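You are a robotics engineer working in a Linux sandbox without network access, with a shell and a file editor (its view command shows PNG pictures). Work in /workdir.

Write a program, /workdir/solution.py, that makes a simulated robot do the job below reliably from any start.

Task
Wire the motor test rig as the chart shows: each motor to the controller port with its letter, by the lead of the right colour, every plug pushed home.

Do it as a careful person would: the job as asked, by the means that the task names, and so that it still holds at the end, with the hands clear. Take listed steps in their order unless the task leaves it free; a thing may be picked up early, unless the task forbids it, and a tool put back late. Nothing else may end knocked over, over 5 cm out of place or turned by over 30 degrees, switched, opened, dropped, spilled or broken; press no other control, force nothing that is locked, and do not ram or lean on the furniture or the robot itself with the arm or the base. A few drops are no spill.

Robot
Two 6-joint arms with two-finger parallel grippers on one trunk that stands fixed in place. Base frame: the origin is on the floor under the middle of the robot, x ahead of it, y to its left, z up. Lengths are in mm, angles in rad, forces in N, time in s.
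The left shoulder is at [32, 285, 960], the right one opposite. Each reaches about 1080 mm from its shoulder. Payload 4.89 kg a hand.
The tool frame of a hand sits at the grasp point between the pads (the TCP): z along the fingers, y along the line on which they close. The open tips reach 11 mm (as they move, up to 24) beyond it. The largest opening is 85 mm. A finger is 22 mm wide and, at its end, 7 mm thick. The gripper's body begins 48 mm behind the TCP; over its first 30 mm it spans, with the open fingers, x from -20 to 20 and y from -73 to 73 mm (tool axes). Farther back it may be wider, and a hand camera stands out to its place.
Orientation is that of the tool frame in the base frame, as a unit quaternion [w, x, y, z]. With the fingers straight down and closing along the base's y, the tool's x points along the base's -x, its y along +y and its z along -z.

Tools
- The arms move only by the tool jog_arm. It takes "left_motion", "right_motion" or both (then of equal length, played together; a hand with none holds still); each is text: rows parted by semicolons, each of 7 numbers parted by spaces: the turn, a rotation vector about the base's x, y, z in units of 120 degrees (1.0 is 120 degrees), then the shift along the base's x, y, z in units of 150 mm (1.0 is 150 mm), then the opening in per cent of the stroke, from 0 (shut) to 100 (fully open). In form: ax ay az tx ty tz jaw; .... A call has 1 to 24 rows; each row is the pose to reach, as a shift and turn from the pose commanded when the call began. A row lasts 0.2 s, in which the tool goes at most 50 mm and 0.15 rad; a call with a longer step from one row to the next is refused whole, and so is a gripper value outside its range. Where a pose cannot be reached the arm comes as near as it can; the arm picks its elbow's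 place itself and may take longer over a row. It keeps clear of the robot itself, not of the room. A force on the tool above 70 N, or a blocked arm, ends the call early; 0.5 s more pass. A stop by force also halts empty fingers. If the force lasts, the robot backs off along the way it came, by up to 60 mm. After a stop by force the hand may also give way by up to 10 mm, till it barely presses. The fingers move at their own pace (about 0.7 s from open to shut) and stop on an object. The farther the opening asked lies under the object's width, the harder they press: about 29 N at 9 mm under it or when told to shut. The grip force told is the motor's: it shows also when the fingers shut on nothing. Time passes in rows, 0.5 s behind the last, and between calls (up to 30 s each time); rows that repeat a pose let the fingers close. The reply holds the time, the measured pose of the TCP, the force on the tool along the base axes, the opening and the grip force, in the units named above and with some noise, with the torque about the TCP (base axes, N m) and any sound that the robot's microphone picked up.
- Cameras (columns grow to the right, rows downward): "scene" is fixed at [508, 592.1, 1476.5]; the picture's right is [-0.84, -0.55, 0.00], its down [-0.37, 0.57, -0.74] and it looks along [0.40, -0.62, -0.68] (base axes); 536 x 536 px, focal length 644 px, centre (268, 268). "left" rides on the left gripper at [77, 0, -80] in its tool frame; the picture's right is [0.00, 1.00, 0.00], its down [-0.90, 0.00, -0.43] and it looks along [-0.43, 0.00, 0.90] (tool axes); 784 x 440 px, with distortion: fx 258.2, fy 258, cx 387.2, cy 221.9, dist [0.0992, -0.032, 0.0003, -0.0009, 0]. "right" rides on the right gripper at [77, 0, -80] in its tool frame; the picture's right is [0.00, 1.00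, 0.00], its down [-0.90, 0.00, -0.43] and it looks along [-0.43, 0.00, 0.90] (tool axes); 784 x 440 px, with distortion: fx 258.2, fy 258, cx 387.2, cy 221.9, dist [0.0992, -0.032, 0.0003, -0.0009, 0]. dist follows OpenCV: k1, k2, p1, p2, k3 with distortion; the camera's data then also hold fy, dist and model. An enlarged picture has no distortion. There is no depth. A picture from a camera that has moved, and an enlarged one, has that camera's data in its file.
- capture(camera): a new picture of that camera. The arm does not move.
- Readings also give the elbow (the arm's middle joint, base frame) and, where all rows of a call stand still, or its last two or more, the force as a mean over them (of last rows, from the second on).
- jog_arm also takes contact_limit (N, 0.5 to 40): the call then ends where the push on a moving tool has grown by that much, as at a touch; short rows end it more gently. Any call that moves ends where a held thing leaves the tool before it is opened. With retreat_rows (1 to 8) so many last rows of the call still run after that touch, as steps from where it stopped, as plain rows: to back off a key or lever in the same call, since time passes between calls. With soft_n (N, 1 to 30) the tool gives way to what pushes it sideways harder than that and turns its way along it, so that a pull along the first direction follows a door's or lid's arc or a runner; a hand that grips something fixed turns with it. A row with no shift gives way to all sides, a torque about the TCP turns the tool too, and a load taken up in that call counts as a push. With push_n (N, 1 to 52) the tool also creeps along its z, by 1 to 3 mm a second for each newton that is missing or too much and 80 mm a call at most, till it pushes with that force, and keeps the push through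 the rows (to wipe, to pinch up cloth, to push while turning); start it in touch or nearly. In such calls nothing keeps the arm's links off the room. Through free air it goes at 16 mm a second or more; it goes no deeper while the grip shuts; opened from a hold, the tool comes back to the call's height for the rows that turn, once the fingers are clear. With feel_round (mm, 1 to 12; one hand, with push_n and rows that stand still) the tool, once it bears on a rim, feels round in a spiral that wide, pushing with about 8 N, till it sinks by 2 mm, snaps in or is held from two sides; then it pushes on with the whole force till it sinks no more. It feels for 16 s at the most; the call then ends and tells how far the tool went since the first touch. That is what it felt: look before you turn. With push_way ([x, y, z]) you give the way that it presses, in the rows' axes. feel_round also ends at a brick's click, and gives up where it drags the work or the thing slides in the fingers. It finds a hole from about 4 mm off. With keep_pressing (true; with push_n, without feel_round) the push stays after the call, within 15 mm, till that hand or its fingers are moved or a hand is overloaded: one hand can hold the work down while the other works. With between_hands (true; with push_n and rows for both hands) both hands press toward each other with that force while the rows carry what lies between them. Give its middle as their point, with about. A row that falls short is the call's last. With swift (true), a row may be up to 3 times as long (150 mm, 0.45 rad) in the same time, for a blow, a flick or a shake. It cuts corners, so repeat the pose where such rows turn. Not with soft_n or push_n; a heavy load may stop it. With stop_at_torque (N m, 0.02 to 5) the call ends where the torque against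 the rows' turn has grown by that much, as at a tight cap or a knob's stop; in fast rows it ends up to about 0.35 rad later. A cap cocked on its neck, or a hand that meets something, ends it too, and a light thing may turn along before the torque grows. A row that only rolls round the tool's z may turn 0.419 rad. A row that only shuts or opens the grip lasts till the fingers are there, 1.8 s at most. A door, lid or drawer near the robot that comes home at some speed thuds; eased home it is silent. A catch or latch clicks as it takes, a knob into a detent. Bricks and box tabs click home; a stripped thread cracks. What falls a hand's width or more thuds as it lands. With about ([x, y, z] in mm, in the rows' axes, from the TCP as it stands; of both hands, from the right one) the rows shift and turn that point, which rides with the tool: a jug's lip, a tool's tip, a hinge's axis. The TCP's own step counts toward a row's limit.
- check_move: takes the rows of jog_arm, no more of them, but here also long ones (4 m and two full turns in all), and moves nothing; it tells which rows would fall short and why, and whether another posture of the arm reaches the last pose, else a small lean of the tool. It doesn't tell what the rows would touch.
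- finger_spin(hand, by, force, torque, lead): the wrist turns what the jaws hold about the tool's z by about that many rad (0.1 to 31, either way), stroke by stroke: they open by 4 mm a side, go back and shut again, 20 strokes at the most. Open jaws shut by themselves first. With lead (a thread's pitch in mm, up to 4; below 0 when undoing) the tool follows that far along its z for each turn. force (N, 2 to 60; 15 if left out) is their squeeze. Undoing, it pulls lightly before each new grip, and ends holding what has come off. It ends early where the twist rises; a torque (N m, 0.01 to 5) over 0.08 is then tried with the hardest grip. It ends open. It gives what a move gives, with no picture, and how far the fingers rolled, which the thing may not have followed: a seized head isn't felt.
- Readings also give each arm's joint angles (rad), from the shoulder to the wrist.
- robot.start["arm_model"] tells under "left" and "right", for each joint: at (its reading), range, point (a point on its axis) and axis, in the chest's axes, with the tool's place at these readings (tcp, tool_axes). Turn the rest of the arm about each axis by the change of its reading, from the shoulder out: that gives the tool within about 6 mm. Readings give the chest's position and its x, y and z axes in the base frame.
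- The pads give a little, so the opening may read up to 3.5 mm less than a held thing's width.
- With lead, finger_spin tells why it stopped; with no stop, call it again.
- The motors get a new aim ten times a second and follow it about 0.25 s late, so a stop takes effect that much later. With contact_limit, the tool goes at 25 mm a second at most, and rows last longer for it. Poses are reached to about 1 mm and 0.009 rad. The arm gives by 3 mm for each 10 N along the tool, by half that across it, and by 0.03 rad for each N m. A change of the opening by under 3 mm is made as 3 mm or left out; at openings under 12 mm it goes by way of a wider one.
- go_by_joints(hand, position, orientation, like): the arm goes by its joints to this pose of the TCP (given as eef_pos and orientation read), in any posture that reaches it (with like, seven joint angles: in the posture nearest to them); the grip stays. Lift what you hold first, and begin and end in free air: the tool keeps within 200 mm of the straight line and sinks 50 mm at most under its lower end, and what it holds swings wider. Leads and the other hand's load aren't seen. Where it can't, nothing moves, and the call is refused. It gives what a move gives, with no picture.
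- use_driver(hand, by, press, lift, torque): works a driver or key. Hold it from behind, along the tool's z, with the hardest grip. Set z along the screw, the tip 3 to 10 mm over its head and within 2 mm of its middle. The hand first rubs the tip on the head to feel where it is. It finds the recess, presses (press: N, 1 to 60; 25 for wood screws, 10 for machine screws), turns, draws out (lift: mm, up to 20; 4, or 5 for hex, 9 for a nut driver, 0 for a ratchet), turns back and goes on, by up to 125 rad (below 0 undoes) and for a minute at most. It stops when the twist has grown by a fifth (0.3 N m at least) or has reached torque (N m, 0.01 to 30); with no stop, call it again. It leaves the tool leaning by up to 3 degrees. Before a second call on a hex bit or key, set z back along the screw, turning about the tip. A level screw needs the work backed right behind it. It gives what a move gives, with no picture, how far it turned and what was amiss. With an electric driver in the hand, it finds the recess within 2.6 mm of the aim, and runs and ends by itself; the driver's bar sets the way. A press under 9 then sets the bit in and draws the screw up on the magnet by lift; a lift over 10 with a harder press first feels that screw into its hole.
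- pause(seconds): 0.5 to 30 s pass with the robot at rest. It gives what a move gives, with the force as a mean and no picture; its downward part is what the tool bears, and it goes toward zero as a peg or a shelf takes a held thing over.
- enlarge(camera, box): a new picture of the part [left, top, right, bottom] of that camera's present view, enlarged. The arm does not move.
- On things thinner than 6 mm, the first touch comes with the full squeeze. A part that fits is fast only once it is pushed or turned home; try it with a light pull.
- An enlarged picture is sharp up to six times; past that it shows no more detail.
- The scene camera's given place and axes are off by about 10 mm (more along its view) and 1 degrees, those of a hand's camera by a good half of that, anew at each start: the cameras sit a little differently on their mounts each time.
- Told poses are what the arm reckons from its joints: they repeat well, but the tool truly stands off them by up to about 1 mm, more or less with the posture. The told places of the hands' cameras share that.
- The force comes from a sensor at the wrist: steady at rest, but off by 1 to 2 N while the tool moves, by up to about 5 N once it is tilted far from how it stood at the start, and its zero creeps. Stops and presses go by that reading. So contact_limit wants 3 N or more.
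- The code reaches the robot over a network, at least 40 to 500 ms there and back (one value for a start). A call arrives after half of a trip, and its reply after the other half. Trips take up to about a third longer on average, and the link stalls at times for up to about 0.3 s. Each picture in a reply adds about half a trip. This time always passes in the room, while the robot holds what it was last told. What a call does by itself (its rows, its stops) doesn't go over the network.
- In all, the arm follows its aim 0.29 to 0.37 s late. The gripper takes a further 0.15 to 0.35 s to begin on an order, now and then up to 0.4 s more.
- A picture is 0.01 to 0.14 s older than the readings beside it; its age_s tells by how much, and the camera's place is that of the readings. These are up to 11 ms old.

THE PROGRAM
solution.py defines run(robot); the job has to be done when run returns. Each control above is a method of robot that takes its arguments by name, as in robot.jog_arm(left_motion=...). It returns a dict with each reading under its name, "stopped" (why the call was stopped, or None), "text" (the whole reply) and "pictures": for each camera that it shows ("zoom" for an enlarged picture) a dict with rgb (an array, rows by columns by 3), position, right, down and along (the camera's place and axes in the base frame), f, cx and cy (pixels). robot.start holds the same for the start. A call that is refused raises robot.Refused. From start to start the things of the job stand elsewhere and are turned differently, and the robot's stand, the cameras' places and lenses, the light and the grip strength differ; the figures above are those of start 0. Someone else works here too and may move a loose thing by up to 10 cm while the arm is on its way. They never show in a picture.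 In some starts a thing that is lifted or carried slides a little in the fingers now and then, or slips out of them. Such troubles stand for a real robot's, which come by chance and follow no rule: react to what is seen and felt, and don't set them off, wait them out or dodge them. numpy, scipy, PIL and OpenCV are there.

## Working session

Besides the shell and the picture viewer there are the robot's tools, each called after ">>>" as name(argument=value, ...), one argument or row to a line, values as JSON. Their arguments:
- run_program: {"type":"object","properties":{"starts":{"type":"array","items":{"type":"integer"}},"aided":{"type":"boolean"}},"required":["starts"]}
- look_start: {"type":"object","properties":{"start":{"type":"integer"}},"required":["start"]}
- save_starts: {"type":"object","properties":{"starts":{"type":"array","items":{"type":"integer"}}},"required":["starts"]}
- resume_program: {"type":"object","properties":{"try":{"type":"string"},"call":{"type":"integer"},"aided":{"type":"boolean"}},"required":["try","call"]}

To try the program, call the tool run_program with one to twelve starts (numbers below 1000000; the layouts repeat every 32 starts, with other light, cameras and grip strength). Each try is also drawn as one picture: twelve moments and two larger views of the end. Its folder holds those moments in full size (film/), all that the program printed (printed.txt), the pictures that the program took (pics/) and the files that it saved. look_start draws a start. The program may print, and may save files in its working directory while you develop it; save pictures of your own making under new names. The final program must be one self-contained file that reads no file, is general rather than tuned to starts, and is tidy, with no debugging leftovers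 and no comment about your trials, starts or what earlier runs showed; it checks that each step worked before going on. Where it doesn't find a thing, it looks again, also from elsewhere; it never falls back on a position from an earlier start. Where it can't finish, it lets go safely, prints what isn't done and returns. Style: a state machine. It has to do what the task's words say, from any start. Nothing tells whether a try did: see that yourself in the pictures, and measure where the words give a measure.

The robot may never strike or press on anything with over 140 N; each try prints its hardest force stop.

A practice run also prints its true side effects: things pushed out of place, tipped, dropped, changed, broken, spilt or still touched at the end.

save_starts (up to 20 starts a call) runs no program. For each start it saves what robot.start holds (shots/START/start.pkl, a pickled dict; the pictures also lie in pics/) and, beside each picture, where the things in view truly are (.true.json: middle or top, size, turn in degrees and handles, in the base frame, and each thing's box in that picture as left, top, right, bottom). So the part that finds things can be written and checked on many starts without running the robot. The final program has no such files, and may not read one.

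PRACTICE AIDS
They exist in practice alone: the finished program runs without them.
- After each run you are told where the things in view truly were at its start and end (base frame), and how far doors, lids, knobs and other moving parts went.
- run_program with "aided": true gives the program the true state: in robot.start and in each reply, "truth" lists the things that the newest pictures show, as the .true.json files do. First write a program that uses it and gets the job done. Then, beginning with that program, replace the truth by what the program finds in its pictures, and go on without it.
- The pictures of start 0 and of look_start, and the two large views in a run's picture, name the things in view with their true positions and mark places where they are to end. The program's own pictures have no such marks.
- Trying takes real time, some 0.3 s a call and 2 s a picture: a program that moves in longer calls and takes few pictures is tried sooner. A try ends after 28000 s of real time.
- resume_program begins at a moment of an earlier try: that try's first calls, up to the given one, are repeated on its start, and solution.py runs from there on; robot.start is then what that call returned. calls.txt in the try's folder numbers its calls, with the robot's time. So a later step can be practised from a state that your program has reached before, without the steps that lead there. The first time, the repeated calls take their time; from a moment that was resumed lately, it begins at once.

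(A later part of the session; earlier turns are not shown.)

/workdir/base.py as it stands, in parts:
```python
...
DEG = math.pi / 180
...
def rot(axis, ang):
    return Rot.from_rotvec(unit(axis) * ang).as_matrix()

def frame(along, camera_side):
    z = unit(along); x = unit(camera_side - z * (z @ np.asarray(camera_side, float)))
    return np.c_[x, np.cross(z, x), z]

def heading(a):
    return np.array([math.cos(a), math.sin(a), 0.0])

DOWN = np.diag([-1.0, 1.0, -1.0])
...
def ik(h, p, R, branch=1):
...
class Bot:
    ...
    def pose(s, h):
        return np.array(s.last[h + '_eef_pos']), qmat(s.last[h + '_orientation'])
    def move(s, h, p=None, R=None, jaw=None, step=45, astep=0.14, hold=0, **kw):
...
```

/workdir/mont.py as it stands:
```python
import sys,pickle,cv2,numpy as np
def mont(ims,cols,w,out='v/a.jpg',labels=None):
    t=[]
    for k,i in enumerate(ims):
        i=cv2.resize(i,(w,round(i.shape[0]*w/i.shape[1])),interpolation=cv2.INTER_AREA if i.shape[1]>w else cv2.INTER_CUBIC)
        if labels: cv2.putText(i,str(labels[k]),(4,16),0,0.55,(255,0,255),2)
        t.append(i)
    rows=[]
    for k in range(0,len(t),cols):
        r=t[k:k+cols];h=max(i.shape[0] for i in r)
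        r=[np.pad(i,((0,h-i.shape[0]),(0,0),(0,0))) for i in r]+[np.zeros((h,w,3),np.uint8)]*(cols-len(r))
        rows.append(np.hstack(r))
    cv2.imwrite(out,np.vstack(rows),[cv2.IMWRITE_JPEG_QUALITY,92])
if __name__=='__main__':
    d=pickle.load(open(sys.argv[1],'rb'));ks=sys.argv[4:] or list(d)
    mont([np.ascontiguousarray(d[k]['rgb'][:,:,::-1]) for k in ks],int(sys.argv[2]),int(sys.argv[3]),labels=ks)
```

View /workdir/v/a.jpg

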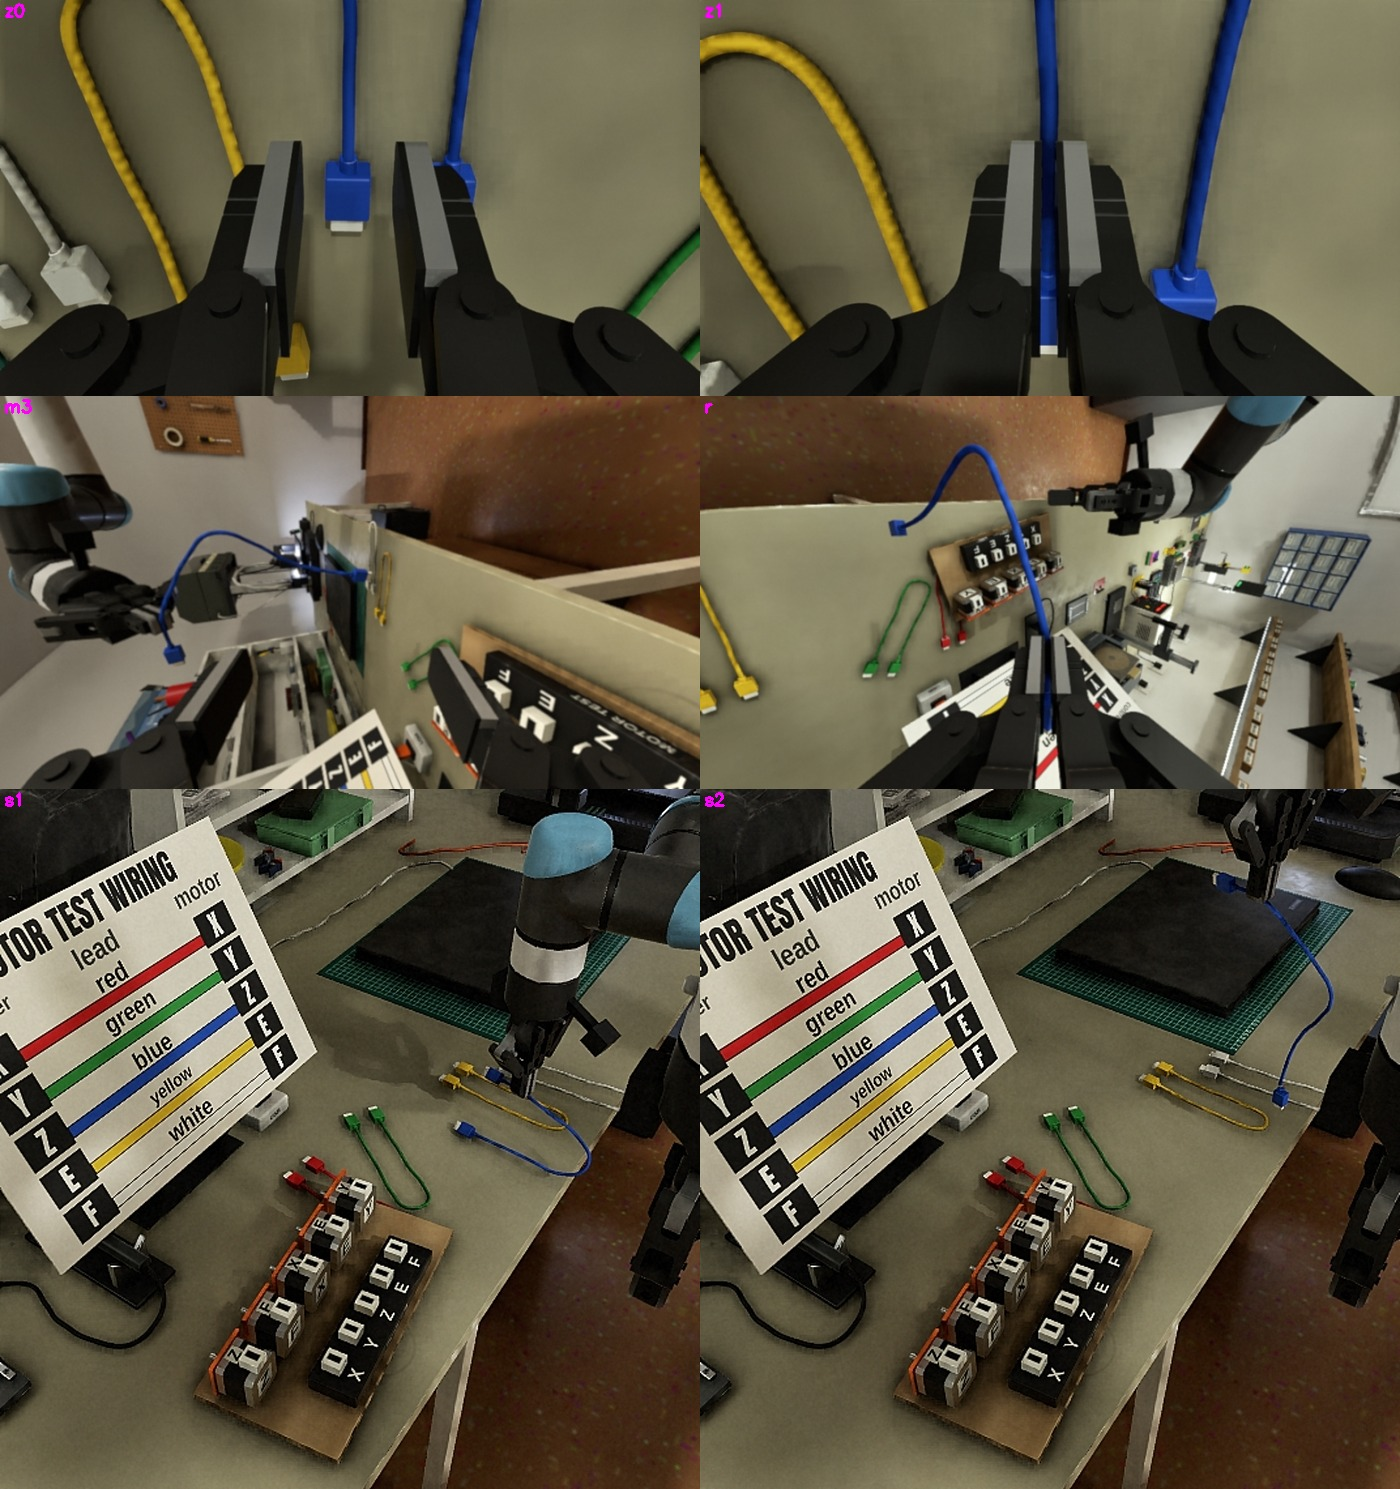

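```bash
cd /workdir; cat >> base.py <<'E'
    def look_pose(s, target, az, el, dist, top=True, roll=0):
        d = math.cos(el) * heading(az) - math.sin(el) * Z
        side = (math.sin(el) * heading(az) + math.cos(el) * Z) * (1 if top else -1)
        C = frame(d, side) @ rot(Z, roll)
        R = C @ rot(Y, 0.445)
        return np.array(target) - dist * d - R @ np.array([77., 0, -80]), R
    def turn(s, h, p, R):
        q = ik(h, np.array(p, float), R)
        print(h, 'q', None if q is None else np.round(q, 2))
        q0 = np.array(s.last[h + '_joint angles'])[[0, 1, 3, 4, 5, 6]]
        p0, R0 = s.pose(h)
        d = q[5] - q0[5]
        if abs(d) > 2:
            sg = np.sign(d) * (-1 if h == 'left' else 1)
            s.move(h, p0, R0 @ rot(Z, sg * abs(d) / 2))
            s.move(h, p0, R0 @ rot(Z, sg * abs(d)))
        return s.move(h, p, R, hold=1)
E
cat base.py > solution.py; cat >> solution.py <<'E'
import pickle
def run(robot):
    b = Bot(robot)
    out = {}
    def zoom(name, cam, box):
        r = robot.enlarge(camera=cam, box=box); out[name] = r['pictures']['zoom']
        out[name]['tool'] = {h: b.pose(h) for h in ('left', 'right')}
    def zat(name, cam, p, half):
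        t, R = b.pose(cam); C = R @ np.array([[0, 1, 0], [-.9026, 0, -.4305], [-.4305, 0, .9026]]).T
        v = (np.array(p) - t - R @ np.array([77., 0, -80])) @ C
        u = 258.2 * v[:2] / v[2] + [387, 222]
        zoom(name, cam, [int(u[0] - half), int(u[1] - half * .56), int(u[0] + half), int(u[1] + half * .56)])
    c = np.array([799., 178, 800])
    for i, (az, el, dist, roll) in enumerate([(8, 70, 230, 0), (8, 85, 200, 0), (50, 70, 220, 0), (-50, 70, 220, 0), (-82, 55, 230, 0)]):
        p, R = b.look_pose(c, az * DEG, el * DEG, dist, False, roll)
        b.turn('left', p, R); b.last = robot.pause(seconds=.5)
        zat('rig%d' % i, 'left', c, 190)
        if i == 1:
            zat('sockc', 'left', [768, 174, 790], 66); zat('sockm', 'left', [830, 182, 818], 66)
    b.move('left', [700, 200, 1000], DOWN)
    for i, (az, el, dist, roll) in enumerate([(8, 55, 230, 0), (8, 35, 200, 0), (-30, 45, 220, 0)]):
        p, R = b.look_pose(c, az * DEG, el * DEG, dist, True, roll)
        b.turn('left', p, R); b.last = robot.pause(seconds=.5)
        zat('top%d' % i, 'left', c, 190)
        zoom('wide%d' % i, 'left', [0, 0, 784, 440])
    b.move('left', [620, 50, 1000], frame(X - .4 * Z, Z), jaw=15, hold=4)
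    for i, (az, el) in enumerate([(90, 5), (90, 65)]):
        p, R = b.look_pose([540, 50, 1050], az * DEG, el * DEG, 280, False, 0)
        if i == 0: p, R = np.array([600, -170, 1040.]), frame(Y, -X)
        b.turn('right', p, R); b.last = robot.pause(seconds=.5)
        zat('hand%d' % i, 'right', [540, 50, 1050], 190)
    pickle.dump(out, open('probe.pkl', 'wb'))
E
```

```text
(no output)
```

>>> run_program(
  starts=[0],
)

```text
start 0: the program ran to its end; ended at 61 s after 41 calls; force stops 0; side effects: none; picture: runs/006_start0/film.png
truly, at the start (base frame, mm): red lead middle [849.0, 46.0, 752.0]; red plug middle [941.0, 54.0, 755.0], turned -6.0 degrees; red plug middle [938.0, 20.0, 755.0], turned -6.0 degrees; green lead middle [857.0, -32.0, 752.0]; green plug middle [943.0, -70.0, 755.0], turned -43.0 degrees; green plug middle [924.0, -98.0, 755.0], turned -25.0 degrees; blue lead middle [720.0, -131.0, 752.0]; blue plug middle [813.0, -136.0, 755.0], turned -3.0 degrees; blue plug middle [805.0, -169.0, 755.0], turned -13.0 degrees; yellow lead middle [786.0, -221.0, 752.0]; yellow plug middle [879.0, -209.0, 755.0], turned 1.0 degrees; yellow plug middle [877.0, -243.0, 755.0], turned -5.0 degrees; white lead middle [732.0, -297.0, 752.0]; white plug middle [822.0, -273.0, 755.0], turned 4.0 degrees; white plug middle [824.0, -307.0, 755.0], turned 2.0 degrees; motor test rig middle [799.0, 178.0, 784.0], turned -82.0 degrees
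truly, at the end (base frame, mm): red lead middle [849.0, 46.0, 752.0]; red plug middle [941.0, 54.0, 755.0], turned -6.0 degrees; red plug middle [938.0, 20.0, 755.0], turned -6.0 degrees; green lead middle [857.0, -32.0, 752.0]; green plug middle [943.0, -70.0, 755.0], turned -43.0 degrees; green plug middle [924.0, -98.0, 755.0], turned -25.0 degrees; blue lead middle [720.0, -131.0, 752.0]; blue plug middle [813.0, -136.0, 755.0], turned -3.0 degrees; blue plug middle [805.0, -169.0, 755.0], turned -13.0 degrees; yellow lead middle [786.0, -221.0, 752.0]; yellow plug middle [879.0, -209.0, 755.0], turned 1.0 degrees; yellow plug middle [877.0, -243.0, 755.0], turned -5.0 degrees; white lead middle [732.0, -297.0, 752.0]; white plug middle [822.0, -273.0, 755.0], turned 4.0 degrees; white plug middle [824.0, -307.0, 755.0], turned 2.0 degrees; motor test rig middle [799.0, 178.0, 784.0], turned -82.0 degrees
left q [0.14 0.77 1.02 1.7  1.54 0.28]
left [789.4 176.7 929.1] -> [789.7, 176.5, 928.9] [-0.3, 0.0, 0.0] 85.2 0.1 None 2.4
left q [0.11 1.12 0.41 1.19 1.49 0.23]
left [825.4 181.7 897.3] -> [825.3, 181.6, 898.0] [0.0, 0.6, -0.6] 85.2 0.0 None 5.1
left q [0.12 0.76 1.07 1.78 1.49 1.  ]
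left [795.  173.2 919.7] -> [794.9, 173.6, 919.8] [0.2, -0.1, -0.6] 85.2 0.0 None 9.2
left q [ 0.16  0.78  1.03  1.74  1.63 -0.71]
left [795.  182.8 919.7] -> [795.7, 182.5, 919.7] [0.0, -0.2, -0.4] 85.2 0.0 None 14.1
left q [ 0.04  0.67  1.25  1.95  1.41 -1.39]
left [793.  220.4 922.2] -> [792.7, 220.6, 922.1] [0.1, 0.1, -0.4] 85.2 0.1 None 17.4
left [ 700.  200. 1000.] -> [699.7, 199.5, 1000.1] [0.5, 0.0, -0.7] 85.2 0.1 None 21.8
left q [ 0.32  0.74  1.98  3.73  1.97 -2.9 ]
left [ 699.7  199.5 1000.1] -> [699.7, 199.3, 1000.2] [0.3, 0.4, -0.2] 85.2 0.0 None 24.7
left [ 699.7  199.5 1000.1] -> [700.0, 199.9, 1000.2] [-0.3, 0.4, -0.5] 85.2 0.1 None 27.7
left [699.8 164.1 882. ] -> [699.5, 163.9, 881.9] [0.9, 0.2, 0.4] 85.2 0.0 None 30.3
left q [ 0.35  1.11  1.83  4.32  2.05 -3.05]
left [702.3 164.4 825.6] -> [702.7, 164.5, 826.0] [1.5, 0.0, -0.1] 85.2 0.2 None 33.4
left q [-0.13  0.88  2.09  4.12  0.96  2.89]
left [702.7 164.5 825.9] -> [702.3, 164.7, 825.6] [1.2, 0.1, -0.2] 85.2 0.0 None 40.2
left [702.7 164.5 825.9] -> [702.4, 164.5, 825.9] [1.0, 0.0, -0.2] 85.2 0.0 None 45.4
left [707.3 230.9 856.3] -> [707.5, 230.7, 856.6] [1.8, 0.2, -0.8] 85.2 0.0 None 47.3
left [ 620.   50. 1000.] -> [671.5, 157.4, 915.8] [1.2, 0.7, -0.1] 12.4 0.2 None 50.9
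right q [-0.24  0.46  1.66  0.54  0.24 -1.57]
right [ 600. -170. 1040.] -> [600.2, -170.1, 1040.3] [1.6, 2.6, 1.7] 85.2 0.1 None 54.3
right q [ 0.52  0.37  0.92  1.28  1.58 -1.05]
right [ 540.     8.  1223.1] -> [539.9, 8.4, 1222.9] [0.2, -0.3, 0.3] 85.2 0.2 None 59.8
```

```bash
cd /workdir; cp runs/006_start0/probe.pkl p6.pkl; python3 mont.py p6.pkl 2 784 sockc sockm rig4 top0 wide0 top2 hand0 hand1
```

```text
(no output)
```

View /workdir/v/a.jpg

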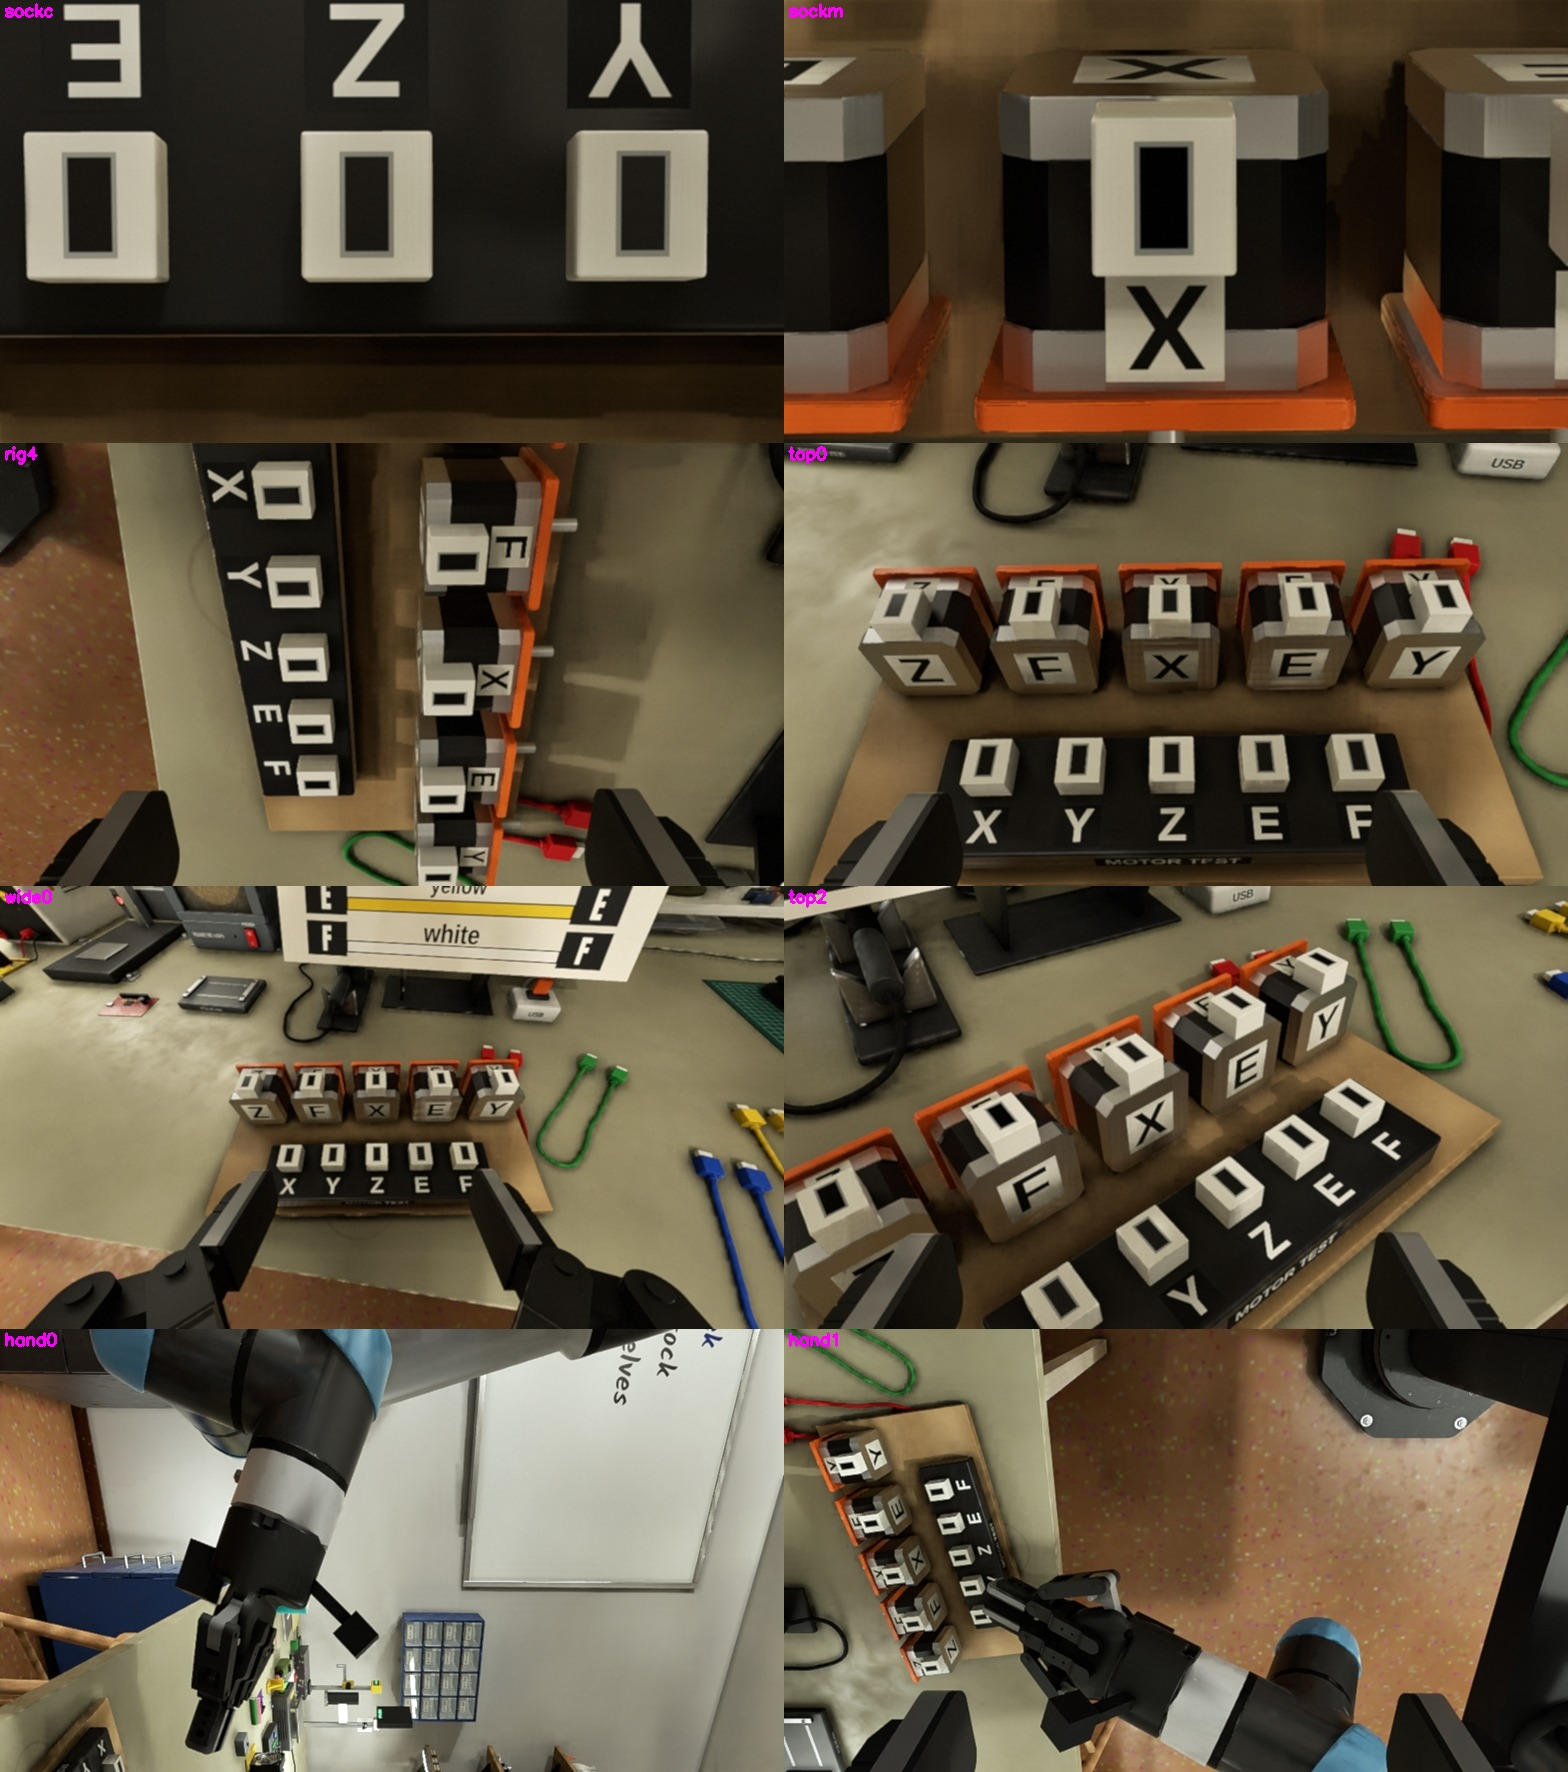

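```bash
cd /workdir; cat > ba.py <<'E'
import pickle
from base import *
from scipy.optimize import least_squares
np.set_printoptions(precision=2,suppress=True,linewidth=200)
d=pickle.load(open('p6.pkl','rb'))
def CR(p): return np.c_[p['right'],p['down'],p['along']]
def slots(p):
    g=p['rgb'].min(2).astype(np.float32)
    top=cv2.dilate(cv2.GaussianBlur(g,(0,0),1),np.ones((25,25)))
    m=((g>0.55*top)&(g>70)).astype(np.uint8)
    cs,h=cv2.findContours(m,cv2.RETR_CCOMP,cv2.CHAIN_APPROX_NONE)
    o=[]
    for c,k in zip(cs,h[0]):
        a=cv2.contourArea(c)
        if k[3]>=0 and a>50 and a>.9*cv2.contourArea(cv2.convexHull(c)):
            M=cv2.moments(c);o.append((M['m10']/M['m00'],M['m01']/M['m00']))
    return np.array(o)
def model(x):
    c=np.array([x[0],x[1],0]);f=heading(x[2]);l=heading(x[2]+math.pi/2)
    return np.array([c+l*x[3]*k+Z*x[4] for k in (2,1,0,-1,-2)]+[c+f*x[5]+l*x[6]*k+Z*x[7] for k in (2,1,0,-1,-2)])
def proj(p,P,x):
    C=CR(p);v=(P-p['position'])@C
    v=(v-x[8:11])@Rot.from_rotvec(x[11:14]).as_matrix()
    return v[:,:2]/v[:,2:]*p['f']*(1+x[14])+[p['cx']-.5,p['cy']-.5]
ks=['rig0','rig1','rig2','rig3','rig4','top0','top1','top2','sockc','sockm']
S={k:slots(d[k]) for k in ks}
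x=np.r_[768,174,8*DEG,34,790,62,54,818,np.zeros(7)]
for gate in (45,30,12,4):
    obs=[]
    for k in ks:
        u=proj(d[k],model(x),x)
        for i in range(10):
            e=np.linalg.norm(S[k]-u[i],axis=1)
            if e.min()<gate*(1 if k[:4]!='sock' else 2): obs.append((k,i,S[k][e.argmin()]))
    f=lambda x:np.concatenate([proj(d[k],model(x)[i:i+1],x)[0]-u for k,i,u in obs])
    r=least_squares(f,x,loss='soft_l1',x_scale='jac');x=r.x
    print(len(obs),np.sqrt(np.mean(r.fun**2)),x[:8],x[2]/DEG,x[8:11],x[11:14]/DEG,x[14]*100)
J=r.jac;print(np.sqrt(np.diag(np.linalg.inv(J.T@J)))*.5)
for k in ks: print(k,np.array([r.fun[2*j:2*j+2] for j,o in enumerate(obs) if o[0]==k]).ravel().round(1))
print(model(x))
pickle.dump(x,open('x6.pkl','wb'))
def plane(k,uv,z):
    p=d[k];C=CR(p);Q=C@Rot.from_rotvec(x[11:14]).as_matrix();o=p['position']+C@x[8:11]
    v=Q@np.r_[(np.array(uv)-[p['cx']-.5,p['cy']-.5])/p['f']/(1+x[14]),1];P=o+v*(z-o[2])/v[2]
    return (P-[x[0],x[1],0])@rot(Z,x[2])
for uv in [(302,131),(432,280),(340,152),(394,258),(345,157),(388,253),(333,4),(400,98)]: print(plane('sockc',uv,x[4]))
for uv in [(308,118),(452,276),(350,142),(410,255)]: print(plane('sockm',uv,x[7]))
for k in ('rig0','top0','sockc'):
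    t,R=d[k]['tool']['left'];print((d[k]['position']-t)@R,(R.T@CR(d[k])).T.ravel(),d[k]['f'],d[k]['cx'],d[k]['cy'])
E
python3 ba.py
```

```text
78 2.2910674696202116 [763.63 172.37   0.14  36.1  794.05  60.    57.1  818.38] 7.82529219463083 [ 2.05 -1.19  2.07] [0.46 0.13 0.84] 0.009857811222766471
78 0.3402103758945071 [763.55 172.36   0.14  36.17 794.05  60.13  57.24 818.41] 7.816217339775508 [ 2.13 -1.26  1.55] [0.44 0.1  0.84] 0.044477713957417224
78 0.34021035914592146 [763.55 172.36   0.14  36.17 794.05  60.13  57.24 818.41] 7.816217322555135 [ 2.13 -1.26  1.55] [0.44 0.1  0.84] 0.044479803521216124
78 0.34021035914592146 [763.55 172.36   0.14  36.17 794.05  60.13  57.24 818.41] 7.816217322555135 [ 2.13 -1.26  1.55] [0.44 0.1  0.84] 0.044479803521216124
[0.25 0.07 0.   0.24 0.09 0.41 0.38 0.17 0.17 0.24 1.16 0.   0.   0.   0.  ]
rig0 [-0.4  0.1 -0.4  0.3 -0.4  0.2 -0.4  0.6 -0.4  0.3 -0.3  0.4 -0.4  0.5 -0.5  0.2 -0.4  0.4 -0.4  0.4]
rig1 [ 0.3 -0.3  0.   0.1 -0.3 -0.2 -0.2 -0.  -0.   0.5  1.1 -0.4  0.4 -0.4 -0.1  0.1  0.  -0.   0.5  0.4]
rig2 [-0.2  0.2 -0.3  0.2 -0.3  0.  -0.5  0.  -0.4  0.   0.1  0.4 -0.1  0.2 -0.2 -0.1 -0.3 -0. ]
rig3 [-0.  -0.5 -0.1 -0.4  0.1 -0.3  0.2 -0.3  0.  -0.4  0.  -0.4  0.3 -0.4]
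rig4 [-0.7 -0.1 -0.6 -0.1 -0.4  0.2 -0.7 -0.1 -0.4 -0.2  0.5  0.2  0.   0.1  0.2 -0.4 -0.4 -0.6]
top0 [ 0.4  0.   0.4  0.3  0.4  0.   0.1  0.3 -0.   0.4  0.3  0.2  0.4  0.   0.2  0.   0.1  0.4 -0.   0.7]
top1 [ 0.5 -0.4  0.1 -0.1 -0.2  0.2 -0.5  0.1 -0.6  0.6  0.3  0.4  0.  -0.1 -0.1  0.1  0.   0.4]
top2 [-0.4 -0.3 -0.2 -0.1  0.2 -0.3  0.2 -0.2  0.4 -0.1 -0.1 -0.7 -0.  -0.5  0.2 -0.3  0.2 -0.2  0.5 -0.1]
sockc [ 0.6 -0.6  0.  -0.   0.1  0.7]
sockm [ 0.6 -0.5]
[[753.71 244.03 794.05]
 [758.63 208.19 794.05]
 [763.55 172.36 794.05]
 [768.47 136.52 794.05]
 [773.39 100.68 794.05]
 [807.55 293.94 818.41]
 [815.33 237.24 818.41]
 [823.11 180.53 818.41]
 [830.9  123.83 818.41]
 [838.68  67.12 818.41]]
[ -9.36  -8.34 794.05]
[ 10.     8.52 794.05]
[ -6.64  -3.41 794.05]
[  7.11   3.55 794.05]
[ -5.99  -2.77 794.05]
[  6.46   2.77 794.05]
[-25.54  -4.17 794.05]
[-13.53   4.44 794.05]
[ 50.67  -8.42 818.41]
[ 69.74   8.46 818.41]
[ 53.56  -3.5  818.41]
[ 67.17   3.49 818.41]
[ 77.23  -0.55 -80.26] [-0.    1.   -0.   -0.9  -0.   -0.43 -0.43  0.    0.9 ] 545.6 393.4 222.5
[ 77.17   0.86 -80.06] [-0.    1.    0.   -0.9   0.   -0.43 -0.43 -0.    0.9 ] 545.6 391.7 224.5
[ 77.35  -0.84 -79.81] [ 0.    1.   -0.   -0.9   0.   -0.43 -0.43  0.    0.9 ] 1543.7 386.8 458.2
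```

```bash
cd /workdir; cat > ov.py <<'E'
import pickle
from base import *
from mont import mont
d=pickle.load(open('p6.pkl','rb'))
ims=[]
for k in ('hand0','hand1'):
    p=d[k];C=np.c_[p['right'],p['down'],p['along']];t,R=p['tool']['left']
    # resample the picture on the tool's x-z plane (1 px = 0.4 mm)
    if k=='hand1': continue
    zs,xs=np.meshgrid(np.arange(40,-300,-.4),np.arange(120,-120,-.4))
    P=t+xs[...,None]*R[:,0]+zs[...,None]*R[:,2]
    v=(P-p['position'])@C;u=(v[...,:2]/v[...,2:]*p['f']+[p['cx'],p['cy']]).astype(np.float32)
    im=cv2.remap(p['rgb'][:,:,::-1],u[...,0],u[...,1],cv2.INTER_CUBIC)
    im=(255*(im/255.)**.5).astype(np.uint8)
    for z in range(40,-300,-20):
        cv2.line(im,(int((40-z)/.4),0),(int((40-z)/.4),600),(0,200,0),1);cv2.putText(im,str(z),(int((40-z)/.4),12),0,.4,(0,0,255))
    for x in range(120,-120,-20):
        cv2.line(im,(0,int((120-x)/.4)),(850,int((120-x)/.4)),(0,200,0),1);cv2.putText(im,str(x),(0,int((120-x)/.4)),0,.4,(0,0,255))
    ims.append(im);print((p['position']-t)@R)
mont(ims,1,850)
E
python3 ov.py
```

```text
[121.07900164 431.72173449 -56.09767668]
```

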